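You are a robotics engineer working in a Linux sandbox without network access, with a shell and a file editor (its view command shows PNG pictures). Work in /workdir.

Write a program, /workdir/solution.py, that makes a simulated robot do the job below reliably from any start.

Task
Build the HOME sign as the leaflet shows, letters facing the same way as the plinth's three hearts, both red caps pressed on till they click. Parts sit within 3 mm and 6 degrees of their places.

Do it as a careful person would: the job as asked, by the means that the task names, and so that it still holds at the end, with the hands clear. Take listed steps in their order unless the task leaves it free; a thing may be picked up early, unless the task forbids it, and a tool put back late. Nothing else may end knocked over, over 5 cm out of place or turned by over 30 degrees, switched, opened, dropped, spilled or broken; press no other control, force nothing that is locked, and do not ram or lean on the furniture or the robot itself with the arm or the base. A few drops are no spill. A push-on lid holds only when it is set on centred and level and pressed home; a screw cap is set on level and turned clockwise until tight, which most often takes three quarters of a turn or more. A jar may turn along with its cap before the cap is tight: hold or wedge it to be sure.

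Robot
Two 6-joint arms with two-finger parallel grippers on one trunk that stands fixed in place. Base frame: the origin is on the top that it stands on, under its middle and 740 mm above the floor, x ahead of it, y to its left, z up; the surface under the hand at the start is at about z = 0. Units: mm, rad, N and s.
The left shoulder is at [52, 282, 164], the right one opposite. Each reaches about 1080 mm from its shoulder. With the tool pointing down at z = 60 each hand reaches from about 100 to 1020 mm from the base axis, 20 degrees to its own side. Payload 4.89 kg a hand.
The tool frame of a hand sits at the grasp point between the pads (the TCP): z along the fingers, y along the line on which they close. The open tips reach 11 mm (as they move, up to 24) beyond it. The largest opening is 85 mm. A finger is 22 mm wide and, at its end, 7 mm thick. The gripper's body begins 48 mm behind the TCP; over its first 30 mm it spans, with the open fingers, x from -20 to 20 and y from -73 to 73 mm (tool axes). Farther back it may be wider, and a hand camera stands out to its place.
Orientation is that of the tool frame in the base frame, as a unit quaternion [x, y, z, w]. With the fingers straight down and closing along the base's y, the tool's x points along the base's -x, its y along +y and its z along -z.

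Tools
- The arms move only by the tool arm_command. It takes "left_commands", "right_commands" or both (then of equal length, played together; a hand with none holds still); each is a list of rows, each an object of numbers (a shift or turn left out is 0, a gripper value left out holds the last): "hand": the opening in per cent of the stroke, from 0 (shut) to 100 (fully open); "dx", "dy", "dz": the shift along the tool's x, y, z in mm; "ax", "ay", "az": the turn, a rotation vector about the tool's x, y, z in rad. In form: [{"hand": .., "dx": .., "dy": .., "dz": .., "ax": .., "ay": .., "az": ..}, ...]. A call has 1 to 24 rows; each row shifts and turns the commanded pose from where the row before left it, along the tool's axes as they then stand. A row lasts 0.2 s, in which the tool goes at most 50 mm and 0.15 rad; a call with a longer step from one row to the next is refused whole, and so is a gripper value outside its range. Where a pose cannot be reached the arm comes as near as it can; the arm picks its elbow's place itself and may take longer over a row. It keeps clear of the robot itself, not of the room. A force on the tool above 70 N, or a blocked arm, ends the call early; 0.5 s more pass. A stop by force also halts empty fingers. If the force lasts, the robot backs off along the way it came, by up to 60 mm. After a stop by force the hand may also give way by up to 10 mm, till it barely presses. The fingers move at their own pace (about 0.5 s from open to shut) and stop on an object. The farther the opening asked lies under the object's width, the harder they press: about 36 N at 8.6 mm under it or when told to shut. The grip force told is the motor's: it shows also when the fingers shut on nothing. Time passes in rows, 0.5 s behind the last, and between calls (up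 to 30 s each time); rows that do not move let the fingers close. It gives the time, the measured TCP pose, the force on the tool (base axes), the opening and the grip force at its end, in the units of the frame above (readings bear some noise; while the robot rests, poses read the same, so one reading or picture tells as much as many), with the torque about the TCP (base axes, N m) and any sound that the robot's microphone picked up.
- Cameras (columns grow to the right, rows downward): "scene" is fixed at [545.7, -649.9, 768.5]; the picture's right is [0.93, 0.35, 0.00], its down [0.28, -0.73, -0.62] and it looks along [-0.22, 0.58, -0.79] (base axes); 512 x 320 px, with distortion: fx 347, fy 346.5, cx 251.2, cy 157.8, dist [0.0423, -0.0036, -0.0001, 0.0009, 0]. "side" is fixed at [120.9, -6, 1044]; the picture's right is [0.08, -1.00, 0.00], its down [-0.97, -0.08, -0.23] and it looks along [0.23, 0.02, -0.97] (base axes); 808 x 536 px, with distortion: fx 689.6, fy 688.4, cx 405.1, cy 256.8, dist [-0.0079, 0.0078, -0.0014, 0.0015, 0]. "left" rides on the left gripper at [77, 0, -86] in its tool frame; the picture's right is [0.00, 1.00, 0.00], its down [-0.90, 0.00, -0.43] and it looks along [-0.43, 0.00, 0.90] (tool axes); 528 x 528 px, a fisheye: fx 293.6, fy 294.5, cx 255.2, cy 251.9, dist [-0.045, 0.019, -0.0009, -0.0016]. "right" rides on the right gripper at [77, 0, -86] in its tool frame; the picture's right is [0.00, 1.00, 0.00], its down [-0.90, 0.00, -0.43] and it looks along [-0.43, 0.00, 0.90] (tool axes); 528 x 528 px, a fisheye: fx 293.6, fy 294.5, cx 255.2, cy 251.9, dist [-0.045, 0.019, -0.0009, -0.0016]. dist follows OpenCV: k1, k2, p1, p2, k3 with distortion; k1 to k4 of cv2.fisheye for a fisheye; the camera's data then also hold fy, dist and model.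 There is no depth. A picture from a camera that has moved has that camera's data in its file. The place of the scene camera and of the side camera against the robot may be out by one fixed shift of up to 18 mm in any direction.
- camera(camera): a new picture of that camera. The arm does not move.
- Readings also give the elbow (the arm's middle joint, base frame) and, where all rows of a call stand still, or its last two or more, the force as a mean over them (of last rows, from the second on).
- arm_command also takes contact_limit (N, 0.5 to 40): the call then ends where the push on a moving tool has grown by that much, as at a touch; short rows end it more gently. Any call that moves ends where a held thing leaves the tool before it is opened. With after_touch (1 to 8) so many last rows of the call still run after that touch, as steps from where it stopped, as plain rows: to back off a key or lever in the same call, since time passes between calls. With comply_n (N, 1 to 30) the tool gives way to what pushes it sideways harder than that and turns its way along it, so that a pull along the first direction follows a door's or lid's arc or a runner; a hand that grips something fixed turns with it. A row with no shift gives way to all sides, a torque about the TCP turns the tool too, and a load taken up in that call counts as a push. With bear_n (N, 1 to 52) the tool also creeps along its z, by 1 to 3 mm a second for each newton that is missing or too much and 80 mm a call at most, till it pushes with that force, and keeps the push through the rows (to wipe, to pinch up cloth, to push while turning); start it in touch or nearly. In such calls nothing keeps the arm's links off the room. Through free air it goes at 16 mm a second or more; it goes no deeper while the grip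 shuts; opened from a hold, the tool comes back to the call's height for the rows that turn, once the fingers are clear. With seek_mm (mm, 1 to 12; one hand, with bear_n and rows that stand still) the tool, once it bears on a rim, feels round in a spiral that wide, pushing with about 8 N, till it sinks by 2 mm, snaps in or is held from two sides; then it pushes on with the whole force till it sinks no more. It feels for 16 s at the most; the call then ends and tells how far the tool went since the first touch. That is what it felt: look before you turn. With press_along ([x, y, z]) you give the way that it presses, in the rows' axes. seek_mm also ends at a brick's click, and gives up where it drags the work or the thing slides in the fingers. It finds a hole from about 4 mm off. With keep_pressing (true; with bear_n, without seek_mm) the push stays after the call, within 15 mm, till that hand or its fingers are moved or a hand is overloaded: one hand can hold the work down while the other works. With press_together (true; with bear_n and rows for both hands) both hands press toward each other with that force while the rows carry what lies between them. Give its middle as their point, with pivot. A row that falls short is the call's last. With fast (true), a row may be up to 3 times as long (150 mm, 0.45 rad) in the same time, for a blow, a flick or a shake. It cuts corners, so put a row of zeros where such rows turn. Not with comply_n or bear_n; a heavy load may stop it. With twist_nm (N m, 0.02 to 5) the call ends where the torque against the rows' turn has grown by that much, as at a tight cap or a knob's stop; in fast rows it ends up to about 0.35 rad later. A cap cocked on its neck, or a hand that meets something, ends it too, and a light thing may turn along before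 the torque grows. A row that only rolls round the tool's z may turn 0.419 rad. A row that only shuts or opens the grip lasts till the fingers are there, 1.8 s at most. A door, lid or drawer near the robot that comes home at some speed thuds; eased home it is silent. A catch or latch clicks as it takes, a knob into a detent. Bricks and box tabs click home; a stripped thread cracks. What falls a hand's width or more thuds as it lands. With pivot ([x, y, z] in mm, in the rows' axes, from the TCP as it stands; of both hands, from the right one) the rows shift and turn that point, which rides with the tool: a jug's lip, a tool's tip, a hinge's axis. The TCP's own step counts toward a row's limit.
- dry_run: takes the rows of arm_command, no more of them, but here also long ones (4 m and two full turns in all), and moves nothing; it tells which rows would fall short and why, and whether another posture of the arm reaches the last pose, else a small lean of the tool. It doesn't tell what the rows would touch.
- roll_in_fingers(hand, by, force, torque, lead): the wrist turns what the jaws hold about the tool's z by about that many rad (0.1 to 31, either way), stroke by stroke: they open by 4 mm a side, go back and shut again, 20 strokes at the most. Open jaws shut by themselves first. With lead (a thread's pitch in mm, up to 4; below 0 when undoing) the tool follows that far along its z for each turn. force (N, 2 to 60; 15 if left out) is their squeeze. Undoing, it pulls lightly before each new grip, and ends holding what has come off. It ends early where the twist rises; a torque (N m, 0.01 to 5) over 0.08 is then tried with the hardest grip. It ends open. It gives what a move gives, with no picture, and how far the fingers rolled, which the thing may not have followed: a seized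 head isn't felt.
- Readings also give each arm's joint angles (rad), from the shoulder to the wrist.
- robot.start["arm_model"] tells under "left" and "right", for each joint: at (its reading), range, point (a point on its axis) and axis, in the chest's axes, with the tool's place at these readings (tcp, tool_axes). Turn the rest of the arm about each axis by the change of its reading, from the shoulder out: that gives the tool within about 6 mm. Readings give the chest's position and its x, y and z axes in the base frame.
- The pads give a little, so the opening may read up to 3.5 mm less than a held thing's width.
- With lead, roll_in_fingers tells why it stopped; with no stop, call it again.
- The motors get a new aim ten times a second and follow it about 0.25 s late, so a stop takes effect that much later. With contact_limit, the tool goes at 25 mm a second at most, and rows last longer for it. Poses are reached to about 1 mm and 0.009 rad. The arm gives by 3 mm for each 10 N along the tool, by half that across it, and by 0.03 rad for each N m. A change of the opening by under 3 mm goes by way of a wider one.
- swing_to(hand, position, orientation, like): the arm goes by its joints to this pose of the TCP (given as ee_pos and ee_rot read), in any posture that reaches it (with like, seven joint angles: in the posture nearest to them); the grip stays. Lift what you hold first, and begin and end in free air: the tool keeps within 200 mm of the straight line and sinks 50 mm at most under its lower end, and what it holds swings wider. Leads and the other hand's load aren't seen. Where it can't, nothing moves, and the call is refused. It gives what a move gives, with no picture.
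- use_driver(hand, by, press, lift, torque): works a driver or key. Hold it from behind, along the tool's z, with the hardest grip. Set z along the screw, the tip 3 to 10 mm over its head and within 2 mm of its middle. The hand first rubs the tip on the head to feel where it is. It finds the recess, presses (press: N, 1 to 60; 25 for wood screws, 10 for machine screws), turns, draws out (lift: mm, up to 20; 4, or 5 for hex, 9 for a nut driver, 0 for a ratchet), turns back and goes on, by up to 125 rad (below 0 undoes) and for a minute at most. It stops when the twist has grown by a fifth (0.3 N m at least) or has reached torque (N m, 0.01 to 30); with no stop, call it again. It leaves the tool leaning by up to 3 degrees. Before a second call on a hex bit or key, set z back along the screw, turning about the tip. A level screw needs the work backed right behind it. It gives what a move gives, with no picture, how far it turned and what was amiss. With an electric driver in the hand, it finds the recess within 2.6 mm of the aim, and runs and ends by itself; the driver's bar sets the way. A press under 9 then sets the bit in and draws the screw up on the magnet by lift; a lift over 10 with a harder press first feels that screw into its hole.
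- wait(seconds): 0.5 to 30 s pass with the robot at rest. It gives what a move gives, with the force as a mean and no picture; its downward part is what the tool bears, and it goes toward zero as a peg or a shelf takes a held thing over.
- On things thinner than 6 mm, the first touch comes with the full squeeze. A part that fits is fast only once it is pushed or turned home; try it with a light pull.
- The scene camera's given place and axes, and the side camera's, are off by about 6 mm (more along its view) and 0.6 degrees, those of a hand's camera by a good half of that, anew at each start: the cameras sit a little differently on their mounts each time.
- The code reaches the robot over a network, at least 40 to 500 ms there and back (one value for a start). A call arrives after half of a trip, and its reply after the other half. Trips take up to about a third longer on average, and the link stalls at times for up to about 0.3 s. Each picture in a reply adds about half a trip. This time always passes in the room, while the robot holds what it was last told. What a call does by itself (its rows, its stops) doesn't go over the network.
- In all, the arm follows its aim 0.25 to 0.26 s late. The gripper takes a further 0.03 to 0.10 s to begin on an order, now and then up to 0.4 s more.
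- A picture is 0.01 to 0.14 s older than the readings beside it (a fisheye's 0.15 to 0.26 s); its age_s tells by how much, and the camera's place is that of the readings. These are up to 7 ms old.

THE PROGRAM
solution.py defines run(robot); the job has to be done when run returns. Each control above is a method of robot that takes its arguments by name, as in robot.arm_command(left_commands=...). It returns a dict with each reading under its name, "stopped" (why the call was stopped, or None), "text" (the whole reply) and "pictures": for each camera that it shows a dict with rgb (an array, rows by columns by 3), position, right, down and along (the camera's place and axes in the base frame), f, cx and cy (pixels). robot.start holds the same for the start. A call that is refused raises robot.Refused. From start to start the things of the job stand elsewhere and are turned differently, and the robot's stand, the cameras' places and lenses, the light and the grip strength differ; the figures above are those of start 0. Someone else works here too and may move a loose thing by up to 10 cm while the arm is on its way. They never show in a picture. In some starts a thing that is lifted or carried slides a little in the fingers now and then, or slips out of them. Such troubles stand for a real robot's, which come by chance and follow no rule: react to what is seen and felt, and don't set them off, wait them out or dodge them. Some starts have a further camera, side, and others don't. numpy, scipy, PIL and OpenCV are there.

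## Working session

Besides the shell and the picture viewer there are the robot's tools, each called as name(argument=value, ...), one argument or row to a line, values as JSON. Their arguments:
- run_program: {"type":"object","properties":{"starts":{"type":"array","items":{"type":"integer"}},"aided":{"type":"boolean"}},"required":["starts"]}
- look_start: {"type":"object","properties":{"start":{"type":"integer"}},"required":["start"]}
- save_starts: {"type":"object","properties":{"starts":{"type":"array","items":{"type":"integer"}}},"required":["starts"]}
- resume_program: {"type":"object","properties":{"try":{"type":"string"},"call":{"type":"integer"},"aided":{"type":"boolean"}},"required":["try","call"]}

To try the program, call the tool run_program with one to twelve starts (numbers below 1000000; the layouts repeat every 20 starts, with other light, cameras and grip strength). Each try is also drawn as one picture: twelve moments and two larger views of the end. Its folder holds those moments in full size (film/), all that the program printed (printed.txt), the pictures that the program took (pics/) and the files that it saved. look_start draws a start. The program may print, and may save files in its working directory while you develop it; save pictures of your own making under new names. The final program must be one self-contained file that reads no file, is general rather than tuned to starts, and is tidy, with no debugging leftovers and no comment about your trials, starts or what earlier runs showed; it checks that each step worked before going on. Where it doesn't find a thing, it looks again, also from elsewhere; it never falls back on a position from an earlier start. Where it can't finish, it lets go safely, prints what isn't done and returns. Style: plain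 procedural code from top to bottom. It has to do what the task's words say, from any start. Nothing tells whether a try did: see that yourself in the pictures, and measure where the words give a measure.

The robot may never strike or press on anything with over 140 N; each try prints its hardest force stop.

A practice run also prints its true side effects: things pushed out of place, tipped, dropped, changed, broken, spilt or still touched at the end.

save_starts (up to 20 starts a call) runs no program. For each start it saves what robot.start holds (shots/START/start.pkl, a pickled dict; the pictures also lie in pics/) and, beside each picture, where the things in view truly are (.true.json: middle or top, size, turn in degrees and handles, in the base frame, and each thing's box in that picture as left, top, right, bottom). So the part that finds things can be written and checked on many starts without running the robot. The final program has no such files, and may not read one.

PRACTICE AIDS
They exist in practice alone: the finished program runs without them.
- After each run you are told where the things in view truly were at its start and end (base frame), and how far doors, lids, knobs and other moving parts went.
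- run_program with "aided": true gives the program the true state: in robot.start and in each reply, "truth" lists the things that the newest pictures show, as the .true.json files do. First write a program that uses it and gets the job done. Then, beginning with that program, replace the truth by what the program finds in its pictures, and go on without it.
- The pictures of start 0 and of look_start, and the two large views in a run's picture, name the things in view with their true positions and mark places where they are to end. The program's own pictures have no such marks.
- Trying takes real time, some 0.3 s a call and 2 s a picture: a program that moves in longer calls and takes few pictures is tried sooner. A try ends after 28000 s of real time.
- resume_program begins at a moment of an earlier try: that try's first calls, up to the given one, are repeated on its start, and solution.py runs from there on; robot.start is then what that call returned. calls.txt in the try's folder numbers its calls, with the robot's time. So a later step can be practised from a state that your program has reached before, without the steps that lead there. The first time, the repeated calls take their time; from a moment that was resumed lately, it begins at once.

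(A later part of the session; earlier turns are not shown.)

```bash
cd /workdir; sed -n 560,1080p solution.py
```

```text
    before, here, after, offsets = slope[:, :-4], slope[:, 2:-2], slope[:, 4:], offsets[4:-4]
    peaks = (here >= slope[:, 1:-3]) & (here > slope[:, 3:-1]) & (here > 3)
    best = np.arange(len(points)), np.argmax(peaks * np.sqrt(here) * np.exp(-(offsets / reach) ** 2), axis=1)
    curve = np.minimum(before[best] - 2 * here[best] + after[best], -1e-6)
    offset = offsets[best[1]] + np.clip(0.25 * (before[best] - after[best]) / curve, -0.3, 0.3)
    seen = visible(job, view, apply(T, points), name)
    strength = seen * peaks[best] * ramp(here[best], 2, 8)
    inward = np.sign(((project(view.lens, camera, T[:3, 3]) - pixels) * normal).sum(1))[:, None] * normal
    colour = sample(view.colours[COLOUR[name]], pixels[:, None] + [[2.5], [-2.5]] * inward[:, None])
    return SimpleNamespace(points=points, pixels=pixels, normal=normal, offset=offset, strength=strength, seen=seen,
                           contour=contour, colour=(colour[:, 0] - colour[:, 1])[seen & contour])


def nudged(T, by, axes):
    """A pose shifted and turned about its own origin, along the given axes."""
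    return pose(T[:3, 3] + axes @ by[:3], pose(turn=axes @ by[3:])[:3, :3] @ T[:3, :3])


def fit(job, name, guess, views, spread, reaches=(5, 4, 3, 2, 2), axes=np.eye(3), with_mount=False):
    """The pose near the guess at which a thing's outline lies best on the pictures' edges.

    If with_mount is set, the place of the camera on its hand is corrected as well.
    """
    T, hand = guess, views[0].hand
    steps = np.diag([0.01] * 3 + [1e-4] * 3)
    for reach in reaches:
        slopes, offsets, strengths = [], [], []
        for view in views:
            match, camera = edge_matches(job, view, name, T, reach), camera_pose(job, view)
            trials = [(nudged(T, step, axes), camera) for step in steps]
            trials += [(T, camera @ pose(step[:3], step[3:])) for step in steps if with_mount]
            moves = [project(view.lens, C, apply(P, match.points)) - match.pixels for P, C in trials]
            slopes.append((np.array(moves) * match.normal).sum(2).T / np.resize(steps.diagonal(), len(trials)))
            offsets.append(match.offset)
            strengths.append(match.strength)
        slopes, offsets, strengths = np.vstack(slopes), np.concatenate(offsets), np.concatenate(strengths)
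        off = [*(T[:3, 3] - guess[:3, 3]) @ axes, *rotation_vector(T[:3, :3] @ guess[:3, :3].T) @ axes]
        allowed = np.array(spread, float)
        if with_mount:
            off += [*job.mount[hand][:3, 3], *rotation_vector(job.mount[hand][:3, :3])]
            allowed = np.append(allowed, [4] * 3 + [0.01] * 3)
        change = np.zeros(len(off))
        for _ in range(4):
            weights = 2 * strengths / (1 + ((offsets - slopes @ change) / (0.12 * reach ** 1.5)) ** 2) / reach
            prior = 1 / (allowed ** 2 + (off + change) ** 2 / 9)
            weighted = slopes.T * weights
            change = np.linalg.solve(weighted @ slopes + np.diag(prior), weighted @ offsets - prior * off)
        T = nudged(T, change[:6], axes)
        if with_mount:
            job.mount[hand] = job.mount[hand] @ pose(change[6:9], change[9:])
    return T


def evidence(job, name, T, view):
    """How much of a thing at T the picture would show, and how well its edges and colour are borne out, 0 to 1."""
    match = edge_matches(job, view, name, T, 2)
    borne_out = match.strength * ramp(np.abs(match.offset), 1.4, 0.5)
    return SimpleNamespace(shown=match.seen.mean(), edges=borne_out.sum() / max(match.seen.sum(), 10),
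                           colour=match.colour.sum() / max(len(match.colour), 5),
                           hole=(name in CAPS) * borne_out[~match.contour].sum() / 16)


def merit(job, name, T, views):
    found = [evidence(job, name, T, view) for view in views]
    scores = [e.edges + 0.5 * e.colour + 0.15 * e.hole for e in found]
    return np.average(scores, weights=[e.shown + 0.01 for e in found])


def levelled(T):
    ahead = max(T[:3, 0], T[:3, 1] * 0.5, key=lambda axis: np.hypot(axis[0], axis[1]))
    return pose(T[:3, 3], np.arctan2(ahead[1], ahead[0]) * Z)


def fit_any_tilt(job, name, guess, views):
    """Like fit, for a thing that may lean on something or have fallen over."""
    kind = kind_of(name)
    tilts = {"block": [0.35 * X, 0.35 * Y, -0.35 * X, -0.35 * Y],
             "rail": [a * X + b * Y for a in (-0.4, 0, 0.4, np.pi / 2) for b in (-0.12, 0, 0.12)],
             "cap": [a * axis for a in (1.6, 2.3) for axis in circle(np.arange(8) * np.pi / 4)] + [np.pi * X]}
    flat = fit(job, name, levelled(guess), views, UPRIGHT, (7, 5, 3, 2, 2))
    starts = [guess, flat] + [flat @ pose(turn=tilt) for tilt in tilts.get(kind, [])]
    options = [fit(job, name, start, views, ANYHOW, (7, 5, 4, 3, 2, 2)) for start in starts]
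    best = max(options, key=lambda T: merit(job, name, T, views))
    if merit(job, name, flat, views) > merit(job, name, best, views) - 0.03:
        best = flat
    if kind == "cap":   # it is round: keep its x axis level
        best = best @ pose(turn=-np.arctan2(best[2, 0], best[2, 1]) * Z)
    return best


def marking(name, points):
    """Where letter, hearts and holes make a thing's faces lighter (+1) or darker (-1)."""
    half, (pen, lines) = HALF[kind_of(name)], STROKES[name]
    flat, drawn = points[:, [0, 2]], np.zeros(len(points))
    for line in lines:
        for a, b in zip(np.array(line), np.array(line)[1:]):
            nearest = a + np.clip((flat - a) @ (b - a) / ((b - a) @ (b - a)), 0, 1)[:, None] * (b - a)
            drawn = np.maximum(drawn, ramp(np.linalg.norm(flat - nearest, axis=1), pen / 2 + 1.5, pen / 2 - 1.5))
    drawn *= (points[:, 1] < 0.5 - half[1]) * (-1 if COLOUR[name] == "white" else 1)
    holes = (np.abs(points[:, 2]) > half[2] - 0.5) * ramp(np.hypot(points[:, 0], points[:, 1]), 6, 3.5)
    return drawn - (name in BLOCKS) * holes


def read_faces(job, name, T, views):
    """The pose turned so that the letter, or the hearts, stand upright on its -y face; and how clear that is."""
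    half = HALF[kind_of(name)]
    turns = Rotation.create_group("O" if name in BLOCKS else "C2").as_matrix()
    costs = np.array([4.0 * (T[2, :3] @ turn[:, 2] < 0.7) for turn in turns])
    if name == "plinth":   # where its hearts are hidden, it faces about as it did before
        costs += [10 * (job.heading @ T[:3, :3] @ turn[:, 0] < -0.7) for turn in turns]
    for view, axis, sign in itertools.product(views, range(3) if name in BLOCKS else [1], (-1, 1)):
        camera = camera_pose(job, view)
        steps = [np.arange(4 - size, size - 3, 2) for size in np.minimum(half, 44)]
        steps[axis] = [sign * half[axis]]
        points = np.array(list(itertools.product(*steps)))
        facing = sign * unit(camera[:3, 3] - apply(T, points.mean(0))) @ T[:3, axis]
        points = points[visible(job, view, apply(T, points), name)]
        if facing < 0.25 or len(points) < 150:
            continue
        shade = np.log(sample(view.rgb, project(view.lens, camera, apply(T, points))[None])[0].min(1) + 15)
        shade = np.clip(shade - shade.mean(), -0.4, 0.4)
        weight = 4 * (facing - 0.15) * len(points)
        costs += [weight * np.var(shade - 0.5 * marking(name, points @ turn)) for turn in turns]
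    best = turns[np.argmin(costs)]
    alike = [best] + [best @ np.diag([-1, 1, -1])] * (name == "H block")
    others = [cost for cost, turn in zip(costs, turns) if not any(np.allclose(turn, same) for same in alike)]
    return T @ pose(turn=best), min(others) - costs.min()


def colour_scores(job, view, name, image, spots):
    """For rows of x, y, z and yaw: how well the thing's top is filled with its colour, and its surroundings aren't."""
    half, camera = HALF[kind_of(name)], camera_pose(job, view)
    normals = np.repeat([X, Y, -X, -Y], 5, axis=0)
    border = (normals + np.cross(Z, normals) * np.tile(np.linspace(-0.8, 0.8, 5), 4)[:, None]) * half
    if kind_of(name) == "cap":
        border, half = unit(border) * half, half * (1, 1, 0.2)
    cos, sin = np.cos(spots[:, 3:]), np.sin(spots[:, 3:])

    def placed(points):
        x, y, z = np.moveaxis(points, -1, 0)
        return spots[:, None, :3] + np.stack([cos * x - sin * y, sin * x + cos * y, z + 0 * cos], axis=-1)

    facing = ((camera[:3, 3] - placed(border)) * (placed(normals) - spots[:, None, :3])).sum(2) > 0
    inner = placed(np.vstack([border - 3 * normals, 0.5 * border[1::2]]) + half[2] * Z)
    outer = placed(border + 4 * normals + np.where(facing, -half[2], half[2])[..., None] * Z)
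    inner, outer = (sample(image, project(view.lens, camera, points)).mean(1) for points in (inner, outer))
    shown = np.minimum(inner[:, 1], outer[:, 1])
    return (inner[:, 0] / (inner[:, 1] + 0.05) - outer[:, 0] / (outer[:, 1] + 0.05)) * shown ** 0.3


def colour_search(job, view, name, height):
    """The likeliest upright pose of a thing with its middle at this height, from its colour alone, or None."""
    kind, camera, colour = kind_of(name), camera_pose(job, view), view.colours[COLOUR[name]]
    rows, columns = np.mgrid[2:colour.shape[0]:4, 2:colour.shape[1]:4]
    pixels = np.column_stack([columns.ravel(), rows.ravel()])
    points = onto_plane(view.lens, camera, pixels, height)
    free = np.linalg.norm(points - camera[:3, 3], axis=1) < 1.9 * (camera[2, 3] - height)
    for other in TRAYS if kind == "tray" else ():
        if other in job.things:
            free &= ~behind(camera[:3, 3], points, [(job.things[other], HALF[kind])], 15)
    seeds = free & (colour[rows, columns].ravel() > 0.5)
    if seeds.sum() < 5 or visible(job, view, points[seeds], name, 3).sum() < 5:
        return None
    free &= visible(job, view, points, name, 3)
    known = cv2.resize(free.reshape(rows.shape).astype(np.float32), colour.shape[::-1]) * view.lit
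    image = np.dstack([colour * known, known])
    step = max(3, HALF[kind][1] / 6)
    patches = onto_plane(view.lens, camera, pixels[seeds & free], height + HALF[kind][2] / 2)
    cells = step * np.unique(np.round(patches[:, :2] / step), axis=0)
    yaws = {"cap": [0], "block": np.arange(6) * np.pi / 12}.get(kind, np.arange(24) * np.pi / 24)
    random = np.random.default_rng(0)
    spots = [(*cell, height, yaw) for cell in random.permutation(cells)[:1000] for yaw in yaws]
    spots = random.permutation(spots)[:6000]
    for scale in (1.5, 1, 0.5, 0.25):
        best = spots[np.argsort(-colour_scores(job, view, name, image, spots))[:20]]
        scatter = scale * random.normal(size=(25 * len(best), 4)) * (step, step, 0, 0.07)
        spots = np.vstack([best, np.repeat(best, 25, axis=0) + scatter])
    scores = colour_scores(job, view, name, image, spots)
    x, y, z, yaw = spots[np.argmax(scores)]
    return pose((x, y, z), yaw * Z) if scores.max() > 0.35 else None


def contrast(job, views, points, across):
    """How clearly the pictures show an edge through each point, 0 to 1, with the given step leading across it."""
    total, count = np.zeros(points.shape[:2]), np.zeros(points.shape[:2])
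    for view in views:
        camera = camera_pose(job, view)
        first, second = (sample(view.rgb, project(view.lens, camera, points + s * across)) for s in (-1, 1))
        seen = sample(view.lit, project(view.lens, camera, points), cv2.INTER_NEAREST) > 0
        seen &= np.minimum(first.max(2), second.max(2)) > 70
        total += seen * ramp(np.linalg.norm(first - second, axis=2), 4, 25)
        count += seen
    return total / (count + 0.3)


def find_leaflet(job, views):
    """The pose of the leaflet's foot, from its lower edge and its two sides, or None."""
    xs, ys = np.arange(300, 800, 2.0), np.arange(-700, 700, 10.0)
    feet = []
    for yaw in np.radians(np.arange(-8, 8.1, 1)):
        grid = apply(pose(turn=yaw * Z), xs[:, None, None] * X + ys[:, None] * Y)
        edges = contrast(job, views, grid, 2 * X)
        lines = cv2.blur(edges, (int(LEAFLET_WIDTH / 10), 1), borderType=cv2.BORDER_CONSTANT)
        feet += [(line.max(), x, yaw, line) for x, line in zip(xs, lines)]
    fine, half = np.arange(-700, 700, 2.0), int(LEAFLET_WIDTH / 4)
    best, found = 0.5, None
    for _, x, yaw, line in sorted(feet, key=lambda foot: -foot[0])[:40]:
        foot = pose(turn=yaw * Z) @ pose(x * X)
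        grid = apply(foot @ pose(turn=-LEAFLET_SLOPE * Y), fine[:, None, None] * Y + np.arange(5, 200, 10)[:, None] * X)
        sides = contrast(job, views, grid, 2 * Y).mean(1)
        scores = (np.interp(fine, ys, line)[half:-half] + sides[:-2 * half] + sides[2 * half:]) / 3
        if scores.max() > best:
            best, found = scores.max(), foot @ pose(fine[half + np.argmax(scores)] * Y)
    return found


def work_area(job):
    """The lowest and highest x and y to which the arms may go: near the robot and the kit, where no wall can be."""
    low, high = extent(ROBOT_BODY[:1] + [(T, HALF["tray"]) for name, T in job.things.items() if name in TRAYS])
    return np.array([-350, min(low[1] - 220, -560)]), np.array([900, max(high[1] + 220, 560)])


def plausible(job, view, name, T):
    """Whether a thing that seems to be at T is in the work area, rests on something and is not a patch of another."""
    low, high = work_area(job)
    own, known = solids(name, T)[:1], places(job)
    others = [b for other, P in known.items() if other != name for b in solids(other, P)]
    underside, eye = extent(own)[0][2], camera_pose(job, view)[:3, 3]
    alike = {"cap": ("heart block", *CAPS), "rail": ("plinth",)}.get(kind_of(name), ())
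    doubles = [solids(other, known[other])[0] for other in alike if other != name and other in known]
    if doubles and behind(eye, [T[:3, 3] + 45 * unit(T[:3, 3] - eye)], doubles, 2)[0]:
        return False
    in_area = name in TRAYS or np.all(T[:2, 3] > low + 60) and np.all(T[:2, 3] < high - 60)
    return in_area and underside > -12 and (underside < 20 or gaps(own, others).min() < 5)


def confirmed(job, view, name, T):
    found, least_edges = evidence(job, name, T, view), 0.5 if name in TRAYS else 0.62
    return found.shown > 0.5 and found.edges > least_edges and found.colour > LEAST_COLOUR[kind_of(name)]


def search(job, view, name):
    """The pose of a thing anywhere in the picture, on the table or on top of the sign, or None."""
    spread = UPRIGHT if name in PARTS else ON_TABLE if name in TRAYS or view.hand in job.calibrated else ROUGHLY
    for rise in LEVELS if name in PARTS and name not in job.things else (0,):
        guess = colour_search(job, view, name, REST_HEIGHT[kind_of(name)] + rise)
        if guess is not None:
            T = fit(job, name, guess, [view], spread, (5, 4, 3, 2, 2) if name in PARTS else (8, 6, 4, 3, 2, 2))
            if name in PARTS and evidence(job, name, T, view).edges < 0.7:
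                T = fit_any_tilt(job, name, T, [view])
            if confirmed(job, view, name, T) and plausible(job, view, name, T):
                return T
    return None


def still_there(job, view, name):
    """Whether the picture bears out a known thing's place, corrected if need be; forgets one that is clearly gone."""
    old = job.things[name]
    before = evidence(job, name, old, view)
    if before.shown > 0.3 and before.edges > 0.65 and name not in TRAYS:
        return True
    T = fit(job, name, old, [view], UPRIGHT if name in PARTS else ON_TABLE, (9, 6, 4, 3, 2, 2))
    if confirmed(job, view, name, T):
        job.things[name] = T
        return True
    if before.shown > 0.8 and before.edges < 0.4 and before.colour < 0.1:
        del job.things[name]
        job.studied.discard(name)
        return False
    return name in TRAYS or before.colour > 0.3


def take_stock(job, view):
    """Brings the known places up to date. A camera that is not calibrated yet only looks for the large things."""
    exact = view.hand in job.calibrated
    for name in (*TRAYS, "plinth", *PARTS * exact):
        if name == job.held or name in job.seated:
            continue
        if name in job.things and (still_there(job, view, name) if exact else name in TRAYS):
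            continue
        T = search(job, view, name)
        if T is not None and (name not in job.things or apart(T, job.things[name])[0] < 150):
            job.things[name] = T
            job.studied.discard(name)


# ---------------------------------------------------------------- finding ways

CARRY_HEIGHT = 134.0   # clears the sign, even with a load that has slid down in the fingers
LOOKOUTS = [(345, 150, 300, 0), (370, 400, 280, 0), (300, 0, 230, 1.57), (300, 0, 230, -1.57), (400, 560, 230, 0),
            (300, 200, 230, 3.0), (420, 380, 200, 1.57), (420, 380, 200, -1.57), (180, 130, 200, 0), (560, 420, 230, 0)]


def obstacles(job, but=None):
    """Boxes of the table, of what lies beyond the work area, and of all known things but the held and the named one."""
    low, high = work_area(job)
    boxes = [box(pose(), (-2000, -2000, -100), (2000, 2000, 0)), box(pose(), (-2000, -2000, 0), (2000, low[1], 2000)),
             box(pose(), (-2000, high[1], 0), (2000, 2000, 2000))]
    return boxes + [b for name, T in places(job).items() if name not in (job.held, but) for b in solids(name, T)]


def load_solids(job, hand, T):
    return solids(job.held, T @ job.grip) if job.held and hand == job.hand else []


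def room(job, hand, T, width, around, load=()):
    """The least room that fingers, hand, load and arm leave round them with the tool at T; very low if out of reach."""
    q = joints(job.arm, hand, T, 0.03)
    if q is None:
        return -1000.0
    boxes = hand_solids(T, width) + list(load)
    fingers = gaps(boxes, around + ROBOT_BODY).min(1)
    fingers[7:10] -= 3
    return min(fingers.min(), gaps(arm_solids(job.arm, hand, q), around).min() - 3)


def routes(job, hand, A, B, width):
    """Chains of poses from A to B, up, across and down, that keep clear of all known things."""
    around = obstacles(job)

    def clear(poses, margin):
        return all(room(job, hand, T, width, around, load_solids(job, hand, T)) > margin for T in poses)

    def raised(T, height):
        underside = extent(finger_solids(T, width) + load_solids(job, hand, T))[0][2]
        return shifted(T, max(0, height - underside) * Z)

    if not clear([B, shifted(B, 20 * Z)], 1):
        return
    for margin, rise, straight in itertools.product((7, 2), (0, 50, 120, 200), (True, False)):
        over_a, over_b = raised(A, CARRY_HEIGHT + rise), raised(B, CARRY_HEIGHT + rise)
        across = [over_a] + sweep(job.arm, hand, over_a, over_b, straight)
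        if clear([between(over_b, B, s) for s in (0, 0.3, 0.6)], 1) and clear(eased(across, 45)[3:-1], margin):
            yield across + [B]


def way_to(job, hand, target, onward=()):
    """A safe way for the hand to a pose, from which the arm can also go on to the onward poses; or None."""
    use_hand(job, hand)
    start = tool_pose(job, hand)
    for poses in itertools.islice(routes(job, hand, start, target, opening(job, hand)), 4):
        verdict = rehearse(job, hand, eased([start, *poses, *onward], 45))
        if "short" not in verdict:
            return poses
        if "no clear posture" in verdict:
            break
    return None


def try_going(job, hand, target, onward=()):
    poses = way_to(job, hand, target, onward)
    if poses:
        follow(job, hand, poses)
    return bool(poses)


def go(job, hand, target):
    """Takes the hand to a pose, if need be by way of a place in free air."""
    stops = (stop for stop in lookouts(hand) if any(routes(job, hand, stop, target, opening(job, hand))))
    for detours_left in (2, 1, 0):
        if try_going(job, hand, target):
            return
        if not (detours_left and any(try_going(job, hand, stop) for stop in stops)):
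            raise Trouble(f"the {hand} hand has no free way to {target[:3, 3].round()}")


def outward(T):
    """The level direction that leads away from the nearest part of the robot's body."""
    return unit(min(((T[:3, 3] - part[:3, 3]) * (1, 1, 0) for part, _ in ROBOT_BODY), key=np.linalg.norm))


def lift(job, hand, height, step=15.0):
    """Raises the hand by so much; where the arm would meet the robot itself, it goes on at a slant."""
    top, around = tool_pose(job, hand)[2, 3] + height, obstacles(job)
    for slope in (0, 0, 0.5, 1, 1.5):
        start = tool_pose(job, hand)
        poses = eased([start, shifted(start, (top - start[2, 3]) * (Z + slope * outward(start)))], step)
        rooms = (room(job, hand, T, opening(job, hand), around, load_solids(job, hand, T)) for T in poses[1:])
        if slope and min(rooms) < 0:
            continue
        if command(job, hand, rows_through(poses) + [{"dx": 0.0}]):
            raise Trouble(f"the {hand} hand was stopped: {job.reading['stopped']}")
        if tool_pose(job, hand)[2, 3] > top - 12:
            return
    raise Trouble(f"the {hand} hand has no way up")


def lookouts(hand):
    return [pointing_down((x, y * SIDE[hand], z), yaw * SIDE[hand]) for x, y, z, yaw in LOOKOUTS]


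def ready_pose(hand):
    return lookouts(hand)[0]


def park(job, hand):
    target = parking_pose(job.arm, hand)
    if apart(tool_pose(job, hand), target)[0] > 20:
        go(job, hand, ready_pose(hand))
        follow(job, hand, [target])


def use_hand(job, hand):
    """Makes this the working hand; the other one gets out of its way."""
    if hand != job.hand:
        if job.hand:
            park(job, job.hand)
        job.hand = hand
        follow(job, hand, [ready_pose(hand)])


def awkwardness(job, hand, point):
    """Grows as a point lies nearer to the arm's base, or farther from it, than is easy."""
    radius = np.linalg.norm((point * (1, SIDE[hand], 1) - job.arm.base)[:2])
    return max(0, 330 - radius) / 200 + max(0, radius - 600) / 400


def reach_cost(job, hand, point):
    """Favours the hand that is at work already, and places in the middle of its range."""
    return 0.15 * (hand != job.hand) + awkwardness(job, hand, point)


def viewpoints(job, name, hands, earlier, aside, marks=None):
    """Hands and poses from which a thing shows well, best first: from other sides than in the earlier views.

    The camera should look past the thing by about the angle aside, and see its outline or else the given marks.
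    """
    T, kind = places(job)[name], kind_of(name)
    distance, slant = {"plinth": (250, 0.62), "rail": (215, 0.4), "block": (185, 0.68), "cap": (160, 0.6)}[kind]
    seen_from = [(unit((v.given[:3, 3] - T[:3, 3]) * (1, 1, 0)), v.given[:3, 0]) for v in earlier]
    options = []
    for hand, azimuth, twist, lean, far in itertools.product(
            hands, np.arange(16) * np.pi / 8, (0, -0.7, 0.7, -1.1, 1.1), (0, 0.25, -0.3), (1, 1.3, 1.8)):
        side = np.array([-np.cos(azimuth), -np.sin(azimuth), 0])
        tool = pointing_down((0, 0, 0), azimuth + twist, lean)
        eye = T[:3, 3] + far * distance * (np.sin(slant) * side + np.cos(slant) * Z)
        tool[:3, 3] = eye - apply(tool, CAMERA_MOUNT[:3, 3])
        novelty = min([np.linalg.norm(side - s) + np.linalg.norm(tool[:3, 1] - y) for s, y in seen_from], default=0)
        turn = np.linalg.norm(tool[:3, 1] - tool_pose(job, hand)[:3, 1])
        cost = (1.5 if aside else 0.6) * abs(twist - aside) + abs(lean) + far - 0.5 * min(novelty, 3.3) + 0.1 * turn
        if novelty > 0.5 or not earlier:
            options.append((cost + 2 * reach_cost(job, hand, T[:3, 3]), hand, tool))
    options.sort(key=lambda option: option[0])
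    around, fallback = obstacles(job), []
    enough = 0.99 if marks is not None else 0.85 * 0.91 ** (len(job.seated) * (name == "plinth"))
    for _, hand, tool in options:
        width = opening(job, hand)
        if room(job, hand, tool, width, around, load_solids(job, hand, tool)) > 15:
            view = SimpleNamespace(**{**vars(job.views[hand]), "given": tool @ CAMERA_MOUNT,
                                      "fingers": finger_solids(tool, width) + load_solids(job, hand, tool)})
            points = outline(kind, apply(inverse(T), view.given[:3, 3]))[0] if marks is None else marks
            shown = visible(job, view, apply(T, points), name, 3).mean()
            if shown > enough:
                yield hand, tool
            else:
                fallback.append((shown, hand, tool))
    yield from (option[1:] for option in sorted(fallback, key=lambda option: -option[0]))


# ---------------------------------------------------------------- choosing a grip

DEPTHS = {"block": (7, 1, -5, -11), "rail": (4.2, 2.5, 0.5), "cap": (8.3, 6, 4, 2)}   # of the tips, past the middle
SLIGHT_COST = 1.5   # of the shallowest grip on a cap, which may squeeze it out by its dome
SLIDES = {"block": (0, -9, 9), "rail": (0, -15, 15, -30, 30, -48, 48, -70, 70, -92, 92), "cap": (0, -4, 4)}   # sideways
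SLIDE_COST = {"block": 0.09, "rail": 0.017, "cap": 0.2}   # for each mm
GAPS = ((8, 4), (5, 3), (4, 1.5), (3, 0))   # between a finger and the thing, and to spare beside the finger
ASLANT = {"block": 0.42, "rail": 1.2}   # tangent of a tilt from which the thing settles flat
CAP_TILTS = (0.46, 0.64, 1.55)   # at which a cap may be let go: to settle upright, or at least on its side
MOST_LEAN = 1.0
AXES = np.array([X, -X, Y, -Y, Z, -Z])


def turns_to_make(name, T):
    """Which of a thing's own directions should point up when it is put down, the best first.

    One that has fallen over is put down aslant, so that it settles on a better face; failing that, as it lies.
    """
    up = T[2, :3]
    resting = AXES[np.argmax(AXES @ up)]
    if resting[2] > 0 or resting[2] < 0 and name == "rail":
        return [resting]
    if name in CAPS:
        sides = [unit(up * (1, 1, 0))] if up[2] > -0.97 else AXES[:4]
        tilts = [tilt for tilt in CAP_TILTS if tilt < np.arccos(up[2]) - 0.15]
        return [np.cos(tilt) * Z + np.sin(tilt) * side for tilt in tilts for side in sides] + [up]
    better = AXES[:4] if resting[2] < 0 else AXES[4:] if name == "rail" else [Z]
    return [unit(axis + ASLANT[kind_of(name)] * resting) for axis in better] + [resting]


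def closing_lines(name, T):
    """The lines, in its own frame, along which a thing can be gripped, and what speaks against each."""
    if name not in CAPS:
        return [(line, 0) for line in (AXES[2:] if name == "rail" else AXES)]
    ring = circle(np.arange(24) * np.pi / 12)
    skew = ring @ T[:3, :3] if T[2, 2] < 0.7 else []   # a fallen cap can at least be moved by its dome and rim
    return [(line, 0) for line in (*ring, Z, -Z)] + [(line, 1) for line in skew]


def leaves_room(job, hand, tool, width, gap, spare, around):
    """Whether the hand can come down round a thing, with so much to spare, and shut."""
    around, wide = [(T, half + (spare, spare, 0)) for T, half in around], width + 2 * gap
    stages = ((tool, wide), (tool, width), (tool @ pose(-45 * Z), wide))
    return all(room(job, hand, T, w, around) > 1 for T, w in stages)


def grip_styles(job, name, T, up, most):
    """The hands, closing lines and leans for a thing at T, with their costs.

    The hand leans by at most so much once the thing's direction up points up.
    """
    kind = kind_of(name)
    shape = CAP_SURFACE if kind == "cap" else AXES * HALF[kind]
    leans = np.radians([0, *(s * a for a in (8, 16, 24, 32, 40, 48) for s in (-1, 1))][:9 if kind == "rail" else None])
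    for hand, (line, cost), lean in itertools.product(HANDS, closing_lines(name, T), leans):
        across, width = T[:3, :3] @ line, np.ptp(shape @ line)
        down = unit(across * across[2] - Z)
        middle = T[:3, 3] + ((shape @ line).max() - width / 2) * across
        square = pose(middle, np.column_stack([np.cross(across, down), across, down]))
        fingers = np.cos(lean) * down + np.sin(lean) * square[:3, 0]
        final_lean = np.arccos(np.clip(-fingers @ T[:3, :3] @ up, -1, 1))
        if abs(across[2]) > 0.6 or final_lean > most:
```

```bash
cd /workdir; sed -n 1080,1420p solution.py
```

```text
        if abs(across[2]) > 0.6 or final_lean > most:
            continue
        cost += reach_cost(job, hand, middle - 200 * fingers) + 1.5 * max(abs(lean), final_lean) + abs(across[2])
        cost += 0.04 * np.linalg.norm(across - tool_pose(job, hand)[:3, 1])
        rolls = [0] + [roll * np.sign(across[2]) for roll in (0.12, 0.24) if roll < abs(across[2]) + 0.03]
        for roll, slide in itertools.product(rolls, SLIDES[kind]):
            yield SimpleNamespace(cost=cost + abs(roll) + SLIDE_COST[kind] * abs(slide), hand=hand, square=square,
                                  width=width, lean=lean, roll=roll, slide=slide)


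def grip_options(job, name, T, up, most):
    """The grips on a thing at T for which there is room, best first."""
    kind, around, styles = kind_of(name), obstacles(job, name), list(grip_styles(job, name, T, up, most))

    @functools.cache
    def plan(index, rank, tightness):
        style, depth, (gap, spare) = styles[index], DEPTHS[kind][rank], GAPS[tightness]
        along, aside = (style.slide, 0) if kind == "rail" else (0, style.slide)
        centred = style.square @ pose(along * X)
        offset = pose(turn=style.lean * Y) @ pose((aside, 0, depth - finger_reach(style.width)))
        tool = centred @ pose(turn=style.roll * X) @ offset
        if not leaves_room(job, style.hand, tool, style.width, gap, spare, around):
            return None
        return SimpleNamespace(hand=style.hand, tool=tool, grip=inverse(centred @ offset) @ T, width=style.width,
                               gap=gap, depth=depth, up=up, slight=slight(rank), place=T)

    def slight(rank):
        return kind == "cap" and DEPTHS[kind][rank] == DEPTHS[kind][-1]

    def cost(index, rank, tightness):
        return styles[index].cost + 0.25 * rank + SLIGHT_COST * slight(rank) + 0.2 * tightness

    variants = itertools.product(range(len(styles)), range(len(DEPTHS[kind])), range(len(GAPS)))
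    for index, rank, tightness in sorted(variants, key=lambda variant: cost(*variant)):
        if plan(index, -1, -1) and plan(index, rank, tightness):   # the shallowest, tightest variant rules out most
            yield plan(index, rank, tightness)


def can_set_down(job, hand, goal, grip, width, around):
    """Whether the hand has room to bring a thing, held so, down to the goal and to let go."""
    tool = goal @ inverse(grip)
    stages = ((tool, width), (tool, width + 8), (tool @ pose(-30 * Z), width + 8), (shifted(tool, 75 * Z), width))
    return -tool[2, 2] > np.cos(MOST_LEAN + 0.1) and all(room(job, hand, T, w, around) > 0.8 for T, w in stages)


def free_seats(job, name):
    taken = [T[:3, 3] for T in job.seated.values()]
    return [T for T in seats(name) if not any(np.allclose(T[:3, 3], spot, atol=8) for spot in taken)]


def usable_seats(job, hand, name, grip, width, tool):
    """The seats on the plinth for which the hand has room with this grip, those with the least turning first."""
    around, plinth = obstacles(job, name), job.things["plinth"]
    for seat in sorted(free_seats(job, name), key=lambda seat: apart(plinth @ seat @ inverse(grip), tool)[1]):
        if can_set_down(job, hand, plinth @ seat, grip, width, around):
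            yield plinth @ seat


def first_reachable(job, hand, goals, grip):
    """The first of some goals for a thing, held so, to which the arm has a way; or None.

    A loaded hand that finds none goes to the free space on its own side, and tries from there.
    """
    goals = list(itertools.islice(goals, 4))
    for _ in range(2):
        for goal in goals:
            tool = goal @ inverse(grip)
            if way_to(job, hand, shifted(tool, 95 * Z), [tool]):
                return goal
        if not (goals and job.held and try_going(job, hand, ready_pose(hand))):
            break
    return None


def free_spots(job, hand, name, T, up):
    """Poses within a hand's easy reach and with room all round, the nearest first.

    In each, a thing that is now at T stands with its direction up pointing up.
    """
    around, turned = obstacles(job, name) + ROBOT_BODY, Rotation.align_vectors([Z], [up])[0].as_matrix()
    low, high = extent(solids(name, pose(turn=turned)))
    grid = np.array(list(itertools.product(range(200, 600, 40), range(-560, 561, 40), (0, TRAY_FLOOR))))
    cells = [cell for cell in grid if awkwardness(job, hand, cell) < 0.3 and np.linalg.norm((cell - T[:3, 3])[:2]) > 30]
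    cells.sort(key=lambda cell: np.linalg.norm(cell - T[:3, 3] * (1, 1, 0)))
    for cell, yaw in itertools.product(cells, np.arange(8) * np.pi / 4):
        frame = pose(cell - low[2] * Z, yaw * Z)
        if gaps([box(frame, low + (-28, -28, 1), high + (28, 28, 0))], around).min() > 0:
            yield frame @ pose(turn=turned)


def good_spots(job, hand, name, T, up):
    """Some free spots from which the thing can also be taken on."""
    spots = free_spots(job, hand, name, T, up)
    if name not in CAPS and np.abs(up).max() == 1 and up[2] <= 0:
        spots = (spot for spot in spots if any(grip_options(job, name, spot, turns_to_make(name, spot)[0], MOST_LEAN)))
    return list(itertools.islice(spots, 64))


def usable_spots(job, hand, name, grip, width, spots):
    """The spots at which the hand has room to put the thing down."""
    around = obstacles(job, name)
    return (spot for spot in spots if can_set_down(job, hand, spot, grip, width, around))


# ---------------------------------------------------------------- looking about

def picture(job, hand):
    job.reading = job.robot.wait(seconds=0.5)
    job.views[hand] = make_view(job, hand, job.robot.camera(camera=hand)["pictures"][hand])
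    return job.views[hand]


def look(job, hand):
    view = picture(job, hand)
    take_stock(job, view)
    return view


def look_at(job, name, hands, earlier, aside=0.0):
    """A new view of a thing."""
    if name not in places(job):
        raise Trouble(f"the {name} is not where it was")
    for hand, target in itertools.islice(viewpoints(job, name, hands, earlier, aside), 12):
        if try_going(job, hand, target):
            return look(job, hand)
    raise Trouble(f"no hand gets a view of the {name}")


def missing(job):
    return [name for name in ("plinth", *TRAYS, *PARTS) if name not in places(job) and name not in job.seated]


def first_look(job):
    """Finds the leaflet, which stands in the hands' way, from both sides."""
    views = []
    for x in (0, -50, 40):
        for hand in HANDS:
            follow(job, hand, [shifted(ready_pose(hand), x * X)])
            views.append(picture(job, hand))
        leaflet = find_leaflet(job, views)
        if leaflet is not None:
            follow(job, "left", [parking_pose(job.arm, "left")])
            job.things["leaflet"] = leaflet
            for view in views:
                take_stock(job, view)
            return
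    raise Trouble("the leaflet is not to be seen")


def survey(job, wanted):
    """Looks over the table, from more and more places, until the wanted things are found."""
    for stretch in (slice(0, 2), slice(2, None)):
        for hand in [job.hand] + [other for other in HANDS if other != job.hand and not job.held]:
            for stop in lookouts(hand)[stretch]:
                if not set(wanted) & set(missing(job)):
                    return
                if try_going(job, hand, stop):
                    look(job, hand)
    lost = set(wanted) & set(missing(job))
    if lost:
        raise Trouble(f"not to be seen: {', '.join(sorted(lost))}")


def calibrate(job, hand):
    """Corrects the camera's place on the hand, from where the plinth seems to be in views all round it."""
    tried, views, sightings = [], [], []
    while len(views) < 6 and len(tried) < 9:
        tried.append(look_at(job, "plinth", [hand], tried, (0, 0.7, -0.7)[len(tried) % 3]))
        if confirmed(job, tried[-1], "plinth", job.things["plinth"]):
            views.append(tried[-1])
            sightings.append(job.things["plinth"][:3, 3])
    if len(views) >= 3:
        height = REST_HEIGHT["plinth"]
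        slopes = np.vstack([np.hstack([view.given[:3, :3], -np.eye(3, 2)]) for view in views] + [0.1 * np.eye(3, 5)])
        solved = np.linalg.lstsq(slopes, np.append(height * Z - sightings, np.zeros(3)), rcond=None)[0]
        job.mount[hand] = pose(solved[:3])
        guess = pose((*solved[3:], height), levelled(job.things["plinth"])[:3, :3])
        T = fit(job, "plinth", guess, views, ON_TABLE, (7, 5, 4, 3, 2, 2), with_mount=True)
        borne_out = [evidence(job, "plinth", T, view).edges for view in views]
        if min(borne_out) > 0.5 and np.mean(borne_out) > 0.7:
            job.things["plinth"] = T
            job.calibrated.add(hand)
            return views
    job.mount[hand] = np.eye(4)
    job.things.pop("plinth")
    raise Trouble(f"the {hand} camera's views of the plinth do not agree")


def study(job, name, views=()):
    """Looks at a thing from several sides, until its pose and the way it faces are certain."""
    views = list(views)
    for count in range(7):
        if len(views) >= 2 and name in job.things:
            if name == "plinth":
                T = fit(job, name, job.things[name], views, ON_TABLE)
            else:
                T = fit_any_tilt(job, name, job.things[name], views)
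            least_edges = 0.8 if name in CAPS and count < 5 else 0.55
            if min(evidence(job, name, T, view).edges for view in views) < least_edges:
                views = views[-1:]
            else:
                T, clearness = read_faces(job, name, T, views) if name in STROKES else (T, np.inf)
                job.things[name] = T
                if clearness > 8:
                    job.studied.add(name)
                if clearness > 8 or len(views) >= 4:
                    return views
        views.append(look_at(job, name, [job.hand] if job.held else sorted(job.calibrated), views))
    job.things.pop(name, None)
    raise Trouble(f"the views of the {name} do not agree")


# ---------------------------------------------------------------- handling

GRIP_PLAY = 1.5   # how much deeper than planned a thing may sit in the fingers


def settle(job, hand, target, tolerance=0.35):
    """Takes out what the arm misses of a nearby pose; its joints move in small steps, so the last of it by halves."""
    for count in range(8):
        here = tool_pose(job, hand)
        distance, angle = np.linalg.norm((target[:3, 3] - here[:3, 3]) * (1, 1, 0.5)), apart(here, target)[1]
        if distance < tolerance + 0.06 * count and angle < 0.006 + 0.002 * tolerance + 0.0005 * count:
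            return
        goal = target if distance > 1.5 else between(here, target, 0.55)
        if command(job, hand, rows_through(eased([here, goal], 12)) + [{"dx": 0.0}], contact_limit=12):
            raise Trouble(f"the {hand} hand was stopped: {job.reading['stopped']}")
    if apart(tool_pose(job, hand), target)[0] > tolerance + 2.5:
        raise Trouble(f"the {hand} hand does not get to {target[:3, 3].round()}")


def feel_toward(job, hand, by, limit):
    """Shifts the hand slowly until it touches something; tells why it was stopped, or None."""
    start, count = tool_pose(job, hand), int(np.linalg.norm(by) / 4) + 1
    rows = rows_through([shifted(start, by * k / count) for k in range(count + 1)])
    return command(job, hand, rows, contact_limit=limit)


def pick(job, name, plan, chances):
    """From above a thing, takes hold of it as planned, and lifts it."""
    hand, planned = plan.hand, job.things[name]
    view = look(job, hand)
    T = fit(job, name, planned, [view], (0.5, 0.5, 0.3, 0.004, 0.004, 0.01))
    if apart(T, planned)[0] > 3.5 or evidence(job, name, T, view).edges < 0.5:
        raise Trouble(f"the {name} has moved")
    job.things[name], tool = T, T @ inverse(planned) @ plan.tool
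    if min(room(job, hand, tool, plan.width + 2 * gap, obstacles(job, name)) for gap in (0, plan.gap)) < -0.5:
        raise Trouble(f"something is in the way beside the {name}")
    settle(job, hand, tool @ pose((0, 0, -HALF[kind_of(name)][2] - 14)), 0.7)
    job.missed.append(plan)
    stopped = feel_toward(job, hand, tool[:3, 3] - tool_pose(job, hand)[:3, 3], 6)
    if stopped and apart(tool_pose(job, hand), tool)[0] > plan.depth - DEPTHS[kind_of(name)][-1] + 2:
        raise Trouble(f"the fingers met something on their way to the {name}")
    if not stopped:
        settle(job, hand, tool, 0.4)
    set_opening(job, hand, 0)
    job.studied.discard(name)
    if not plan.width - 6.5 < opening(job, hand) < plan.width + (3 if chances else 7):
        set_opening(job, hand, plan.width + 2 * plan.gap)
        raise Trouble(f"the fingers did not get the {name}")
    grip = plan.grip.copy()
    grip[[0, 2], 3] += (inverse(tool_pose(job, hand)) @ tool)[[0, 2], 3]
    job.held, job.grip, job.width, job.chances = name, grip, min(plan.width, opening(job, hand) + 2), chances
    job.ups = [plan.up, turns_to_make(name, T)[-1]]
    del job.things[name]
    lift(job, hand, CARRY_HEIGHT - extent(solids(name, T))[0][2], 25)
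    check_hold(job)
    job.missed = []


def check_hold(job):
    if opening(job, job.hand) < job.width - 5:
        raise Trouble(f"the {job.held} has slipped out of the fingers")


def measure_grip(job, view):
    """Finds how the held thing sits in the fingers: it may slide, and turn about their closing line."""
    tool, name = tool_pose(job, job.hand), job.held
    spread = (0.7, 0.3, 0.7, 0.005, 0.02, 0.005) if name in CAPS else (2, 0.3, 2, 0.005, 0.04, 0.005)
    down = unit(-tool[2, :3] * (1, 0, 1))
    for slides, turns in (((0, 4, 8), (0, -0.12, 0.12)), (range(0, 30, 4), (0, -0.12, 0.12, -0.3, 0.3))):
        guesses = [nudged(tool @ job.grip, np.append(slide * down, turn * Y), tool[:3, :3])
                   for slide, turn in itertools.product(slides, (0,) if name in CAPS else turns)]
        options = [fit(job, name, guess, [view], spread, (6, 4, 3, 2, 2), tool[:3, :3]) for guess in guesses]
        T = options[np.argmax([merit(job, name, T, [view]) + 0.04 * (i == 0) for i, T in enumerate(options)])]
        edges = evidence(job, name, T, view).edges
        if edges > 0.75:
            break
    if edges < 0.45:
        job.chances = 0
        raise Trouble(f"the {name} sits oddly in the fingers")
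    job.grip = inverse(tool) @ T


def let_go(job):
    """Opens the fingers a little, draws them back along their own length, and opens them fully in free air.

    Returns how far the hand sprang up as the fingers opened.
    """
    hand, name, holding = job.hand, job.held, tool_pose(job, job.hand)
    set_opening(job, hand, job.width + 9)
    job.held, opened = None, tool_pose(job, hand)
    back = opened @ pose(-(HALF[kind_of(name)][2] + 22) * Z)
    follow(job, hand, [back, shifted(back, max(0, 110 - back[2, 3]) * Z)], 15)
    set_opening(job, hand, 85)
    return opened[2, 3] - holding[2, 3]


def put_down(job):
    """Sets the held thing down on a free spot."""
    hand, name = job.hand, job.held
    for up in job.ups:
        spots = good_spots(job, hand, name, places(job)[name], up)
        spot = first_reachable(job, hand, usable_spots(job, hand, name, job.grip, job.width, spots), job.grip)
        if spot is not None:
            break
    else:
        raise Trouble(f"there is no free spot for the {name}")
    go(job, hand, shifted(spot, 60 * Z) @ inverse(job.grip))
    check_hold(job)
    look(job, hand)
    if gaps(solids(name, shifted(spot, 2 * Z)), obstacles(job)).min() < 0:
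        raise Trouble(f"the spot for the {name} is not free")
    settle(job, hand, shifted(spot, 35 * Z) @ inverse(job.grip), 1.5)
    feel_toward(job, hand, -42 * Z, 4)
    check_hold(job)
    let_go(job)
    lift(job, hand, 80)
    look(job, hand)


def track_plinth(job, view):
    """Corrects the plinth's pose from a close picture, unless the hand's load hides it."""
    T = fit(job, "plinth", job.things["plinth"], [view], IN_PLACE, (4, 3, 2, 2))
    found = evidence(job, "plinth", T, view)
    if found.edges >= 0.55:
        job.things["plinth"] = T
    elif found.shown > 0.05:
        job.studied.discard("plinth")
        take_stock(job, view)
        raise Trouble("the plinth has moved")
```

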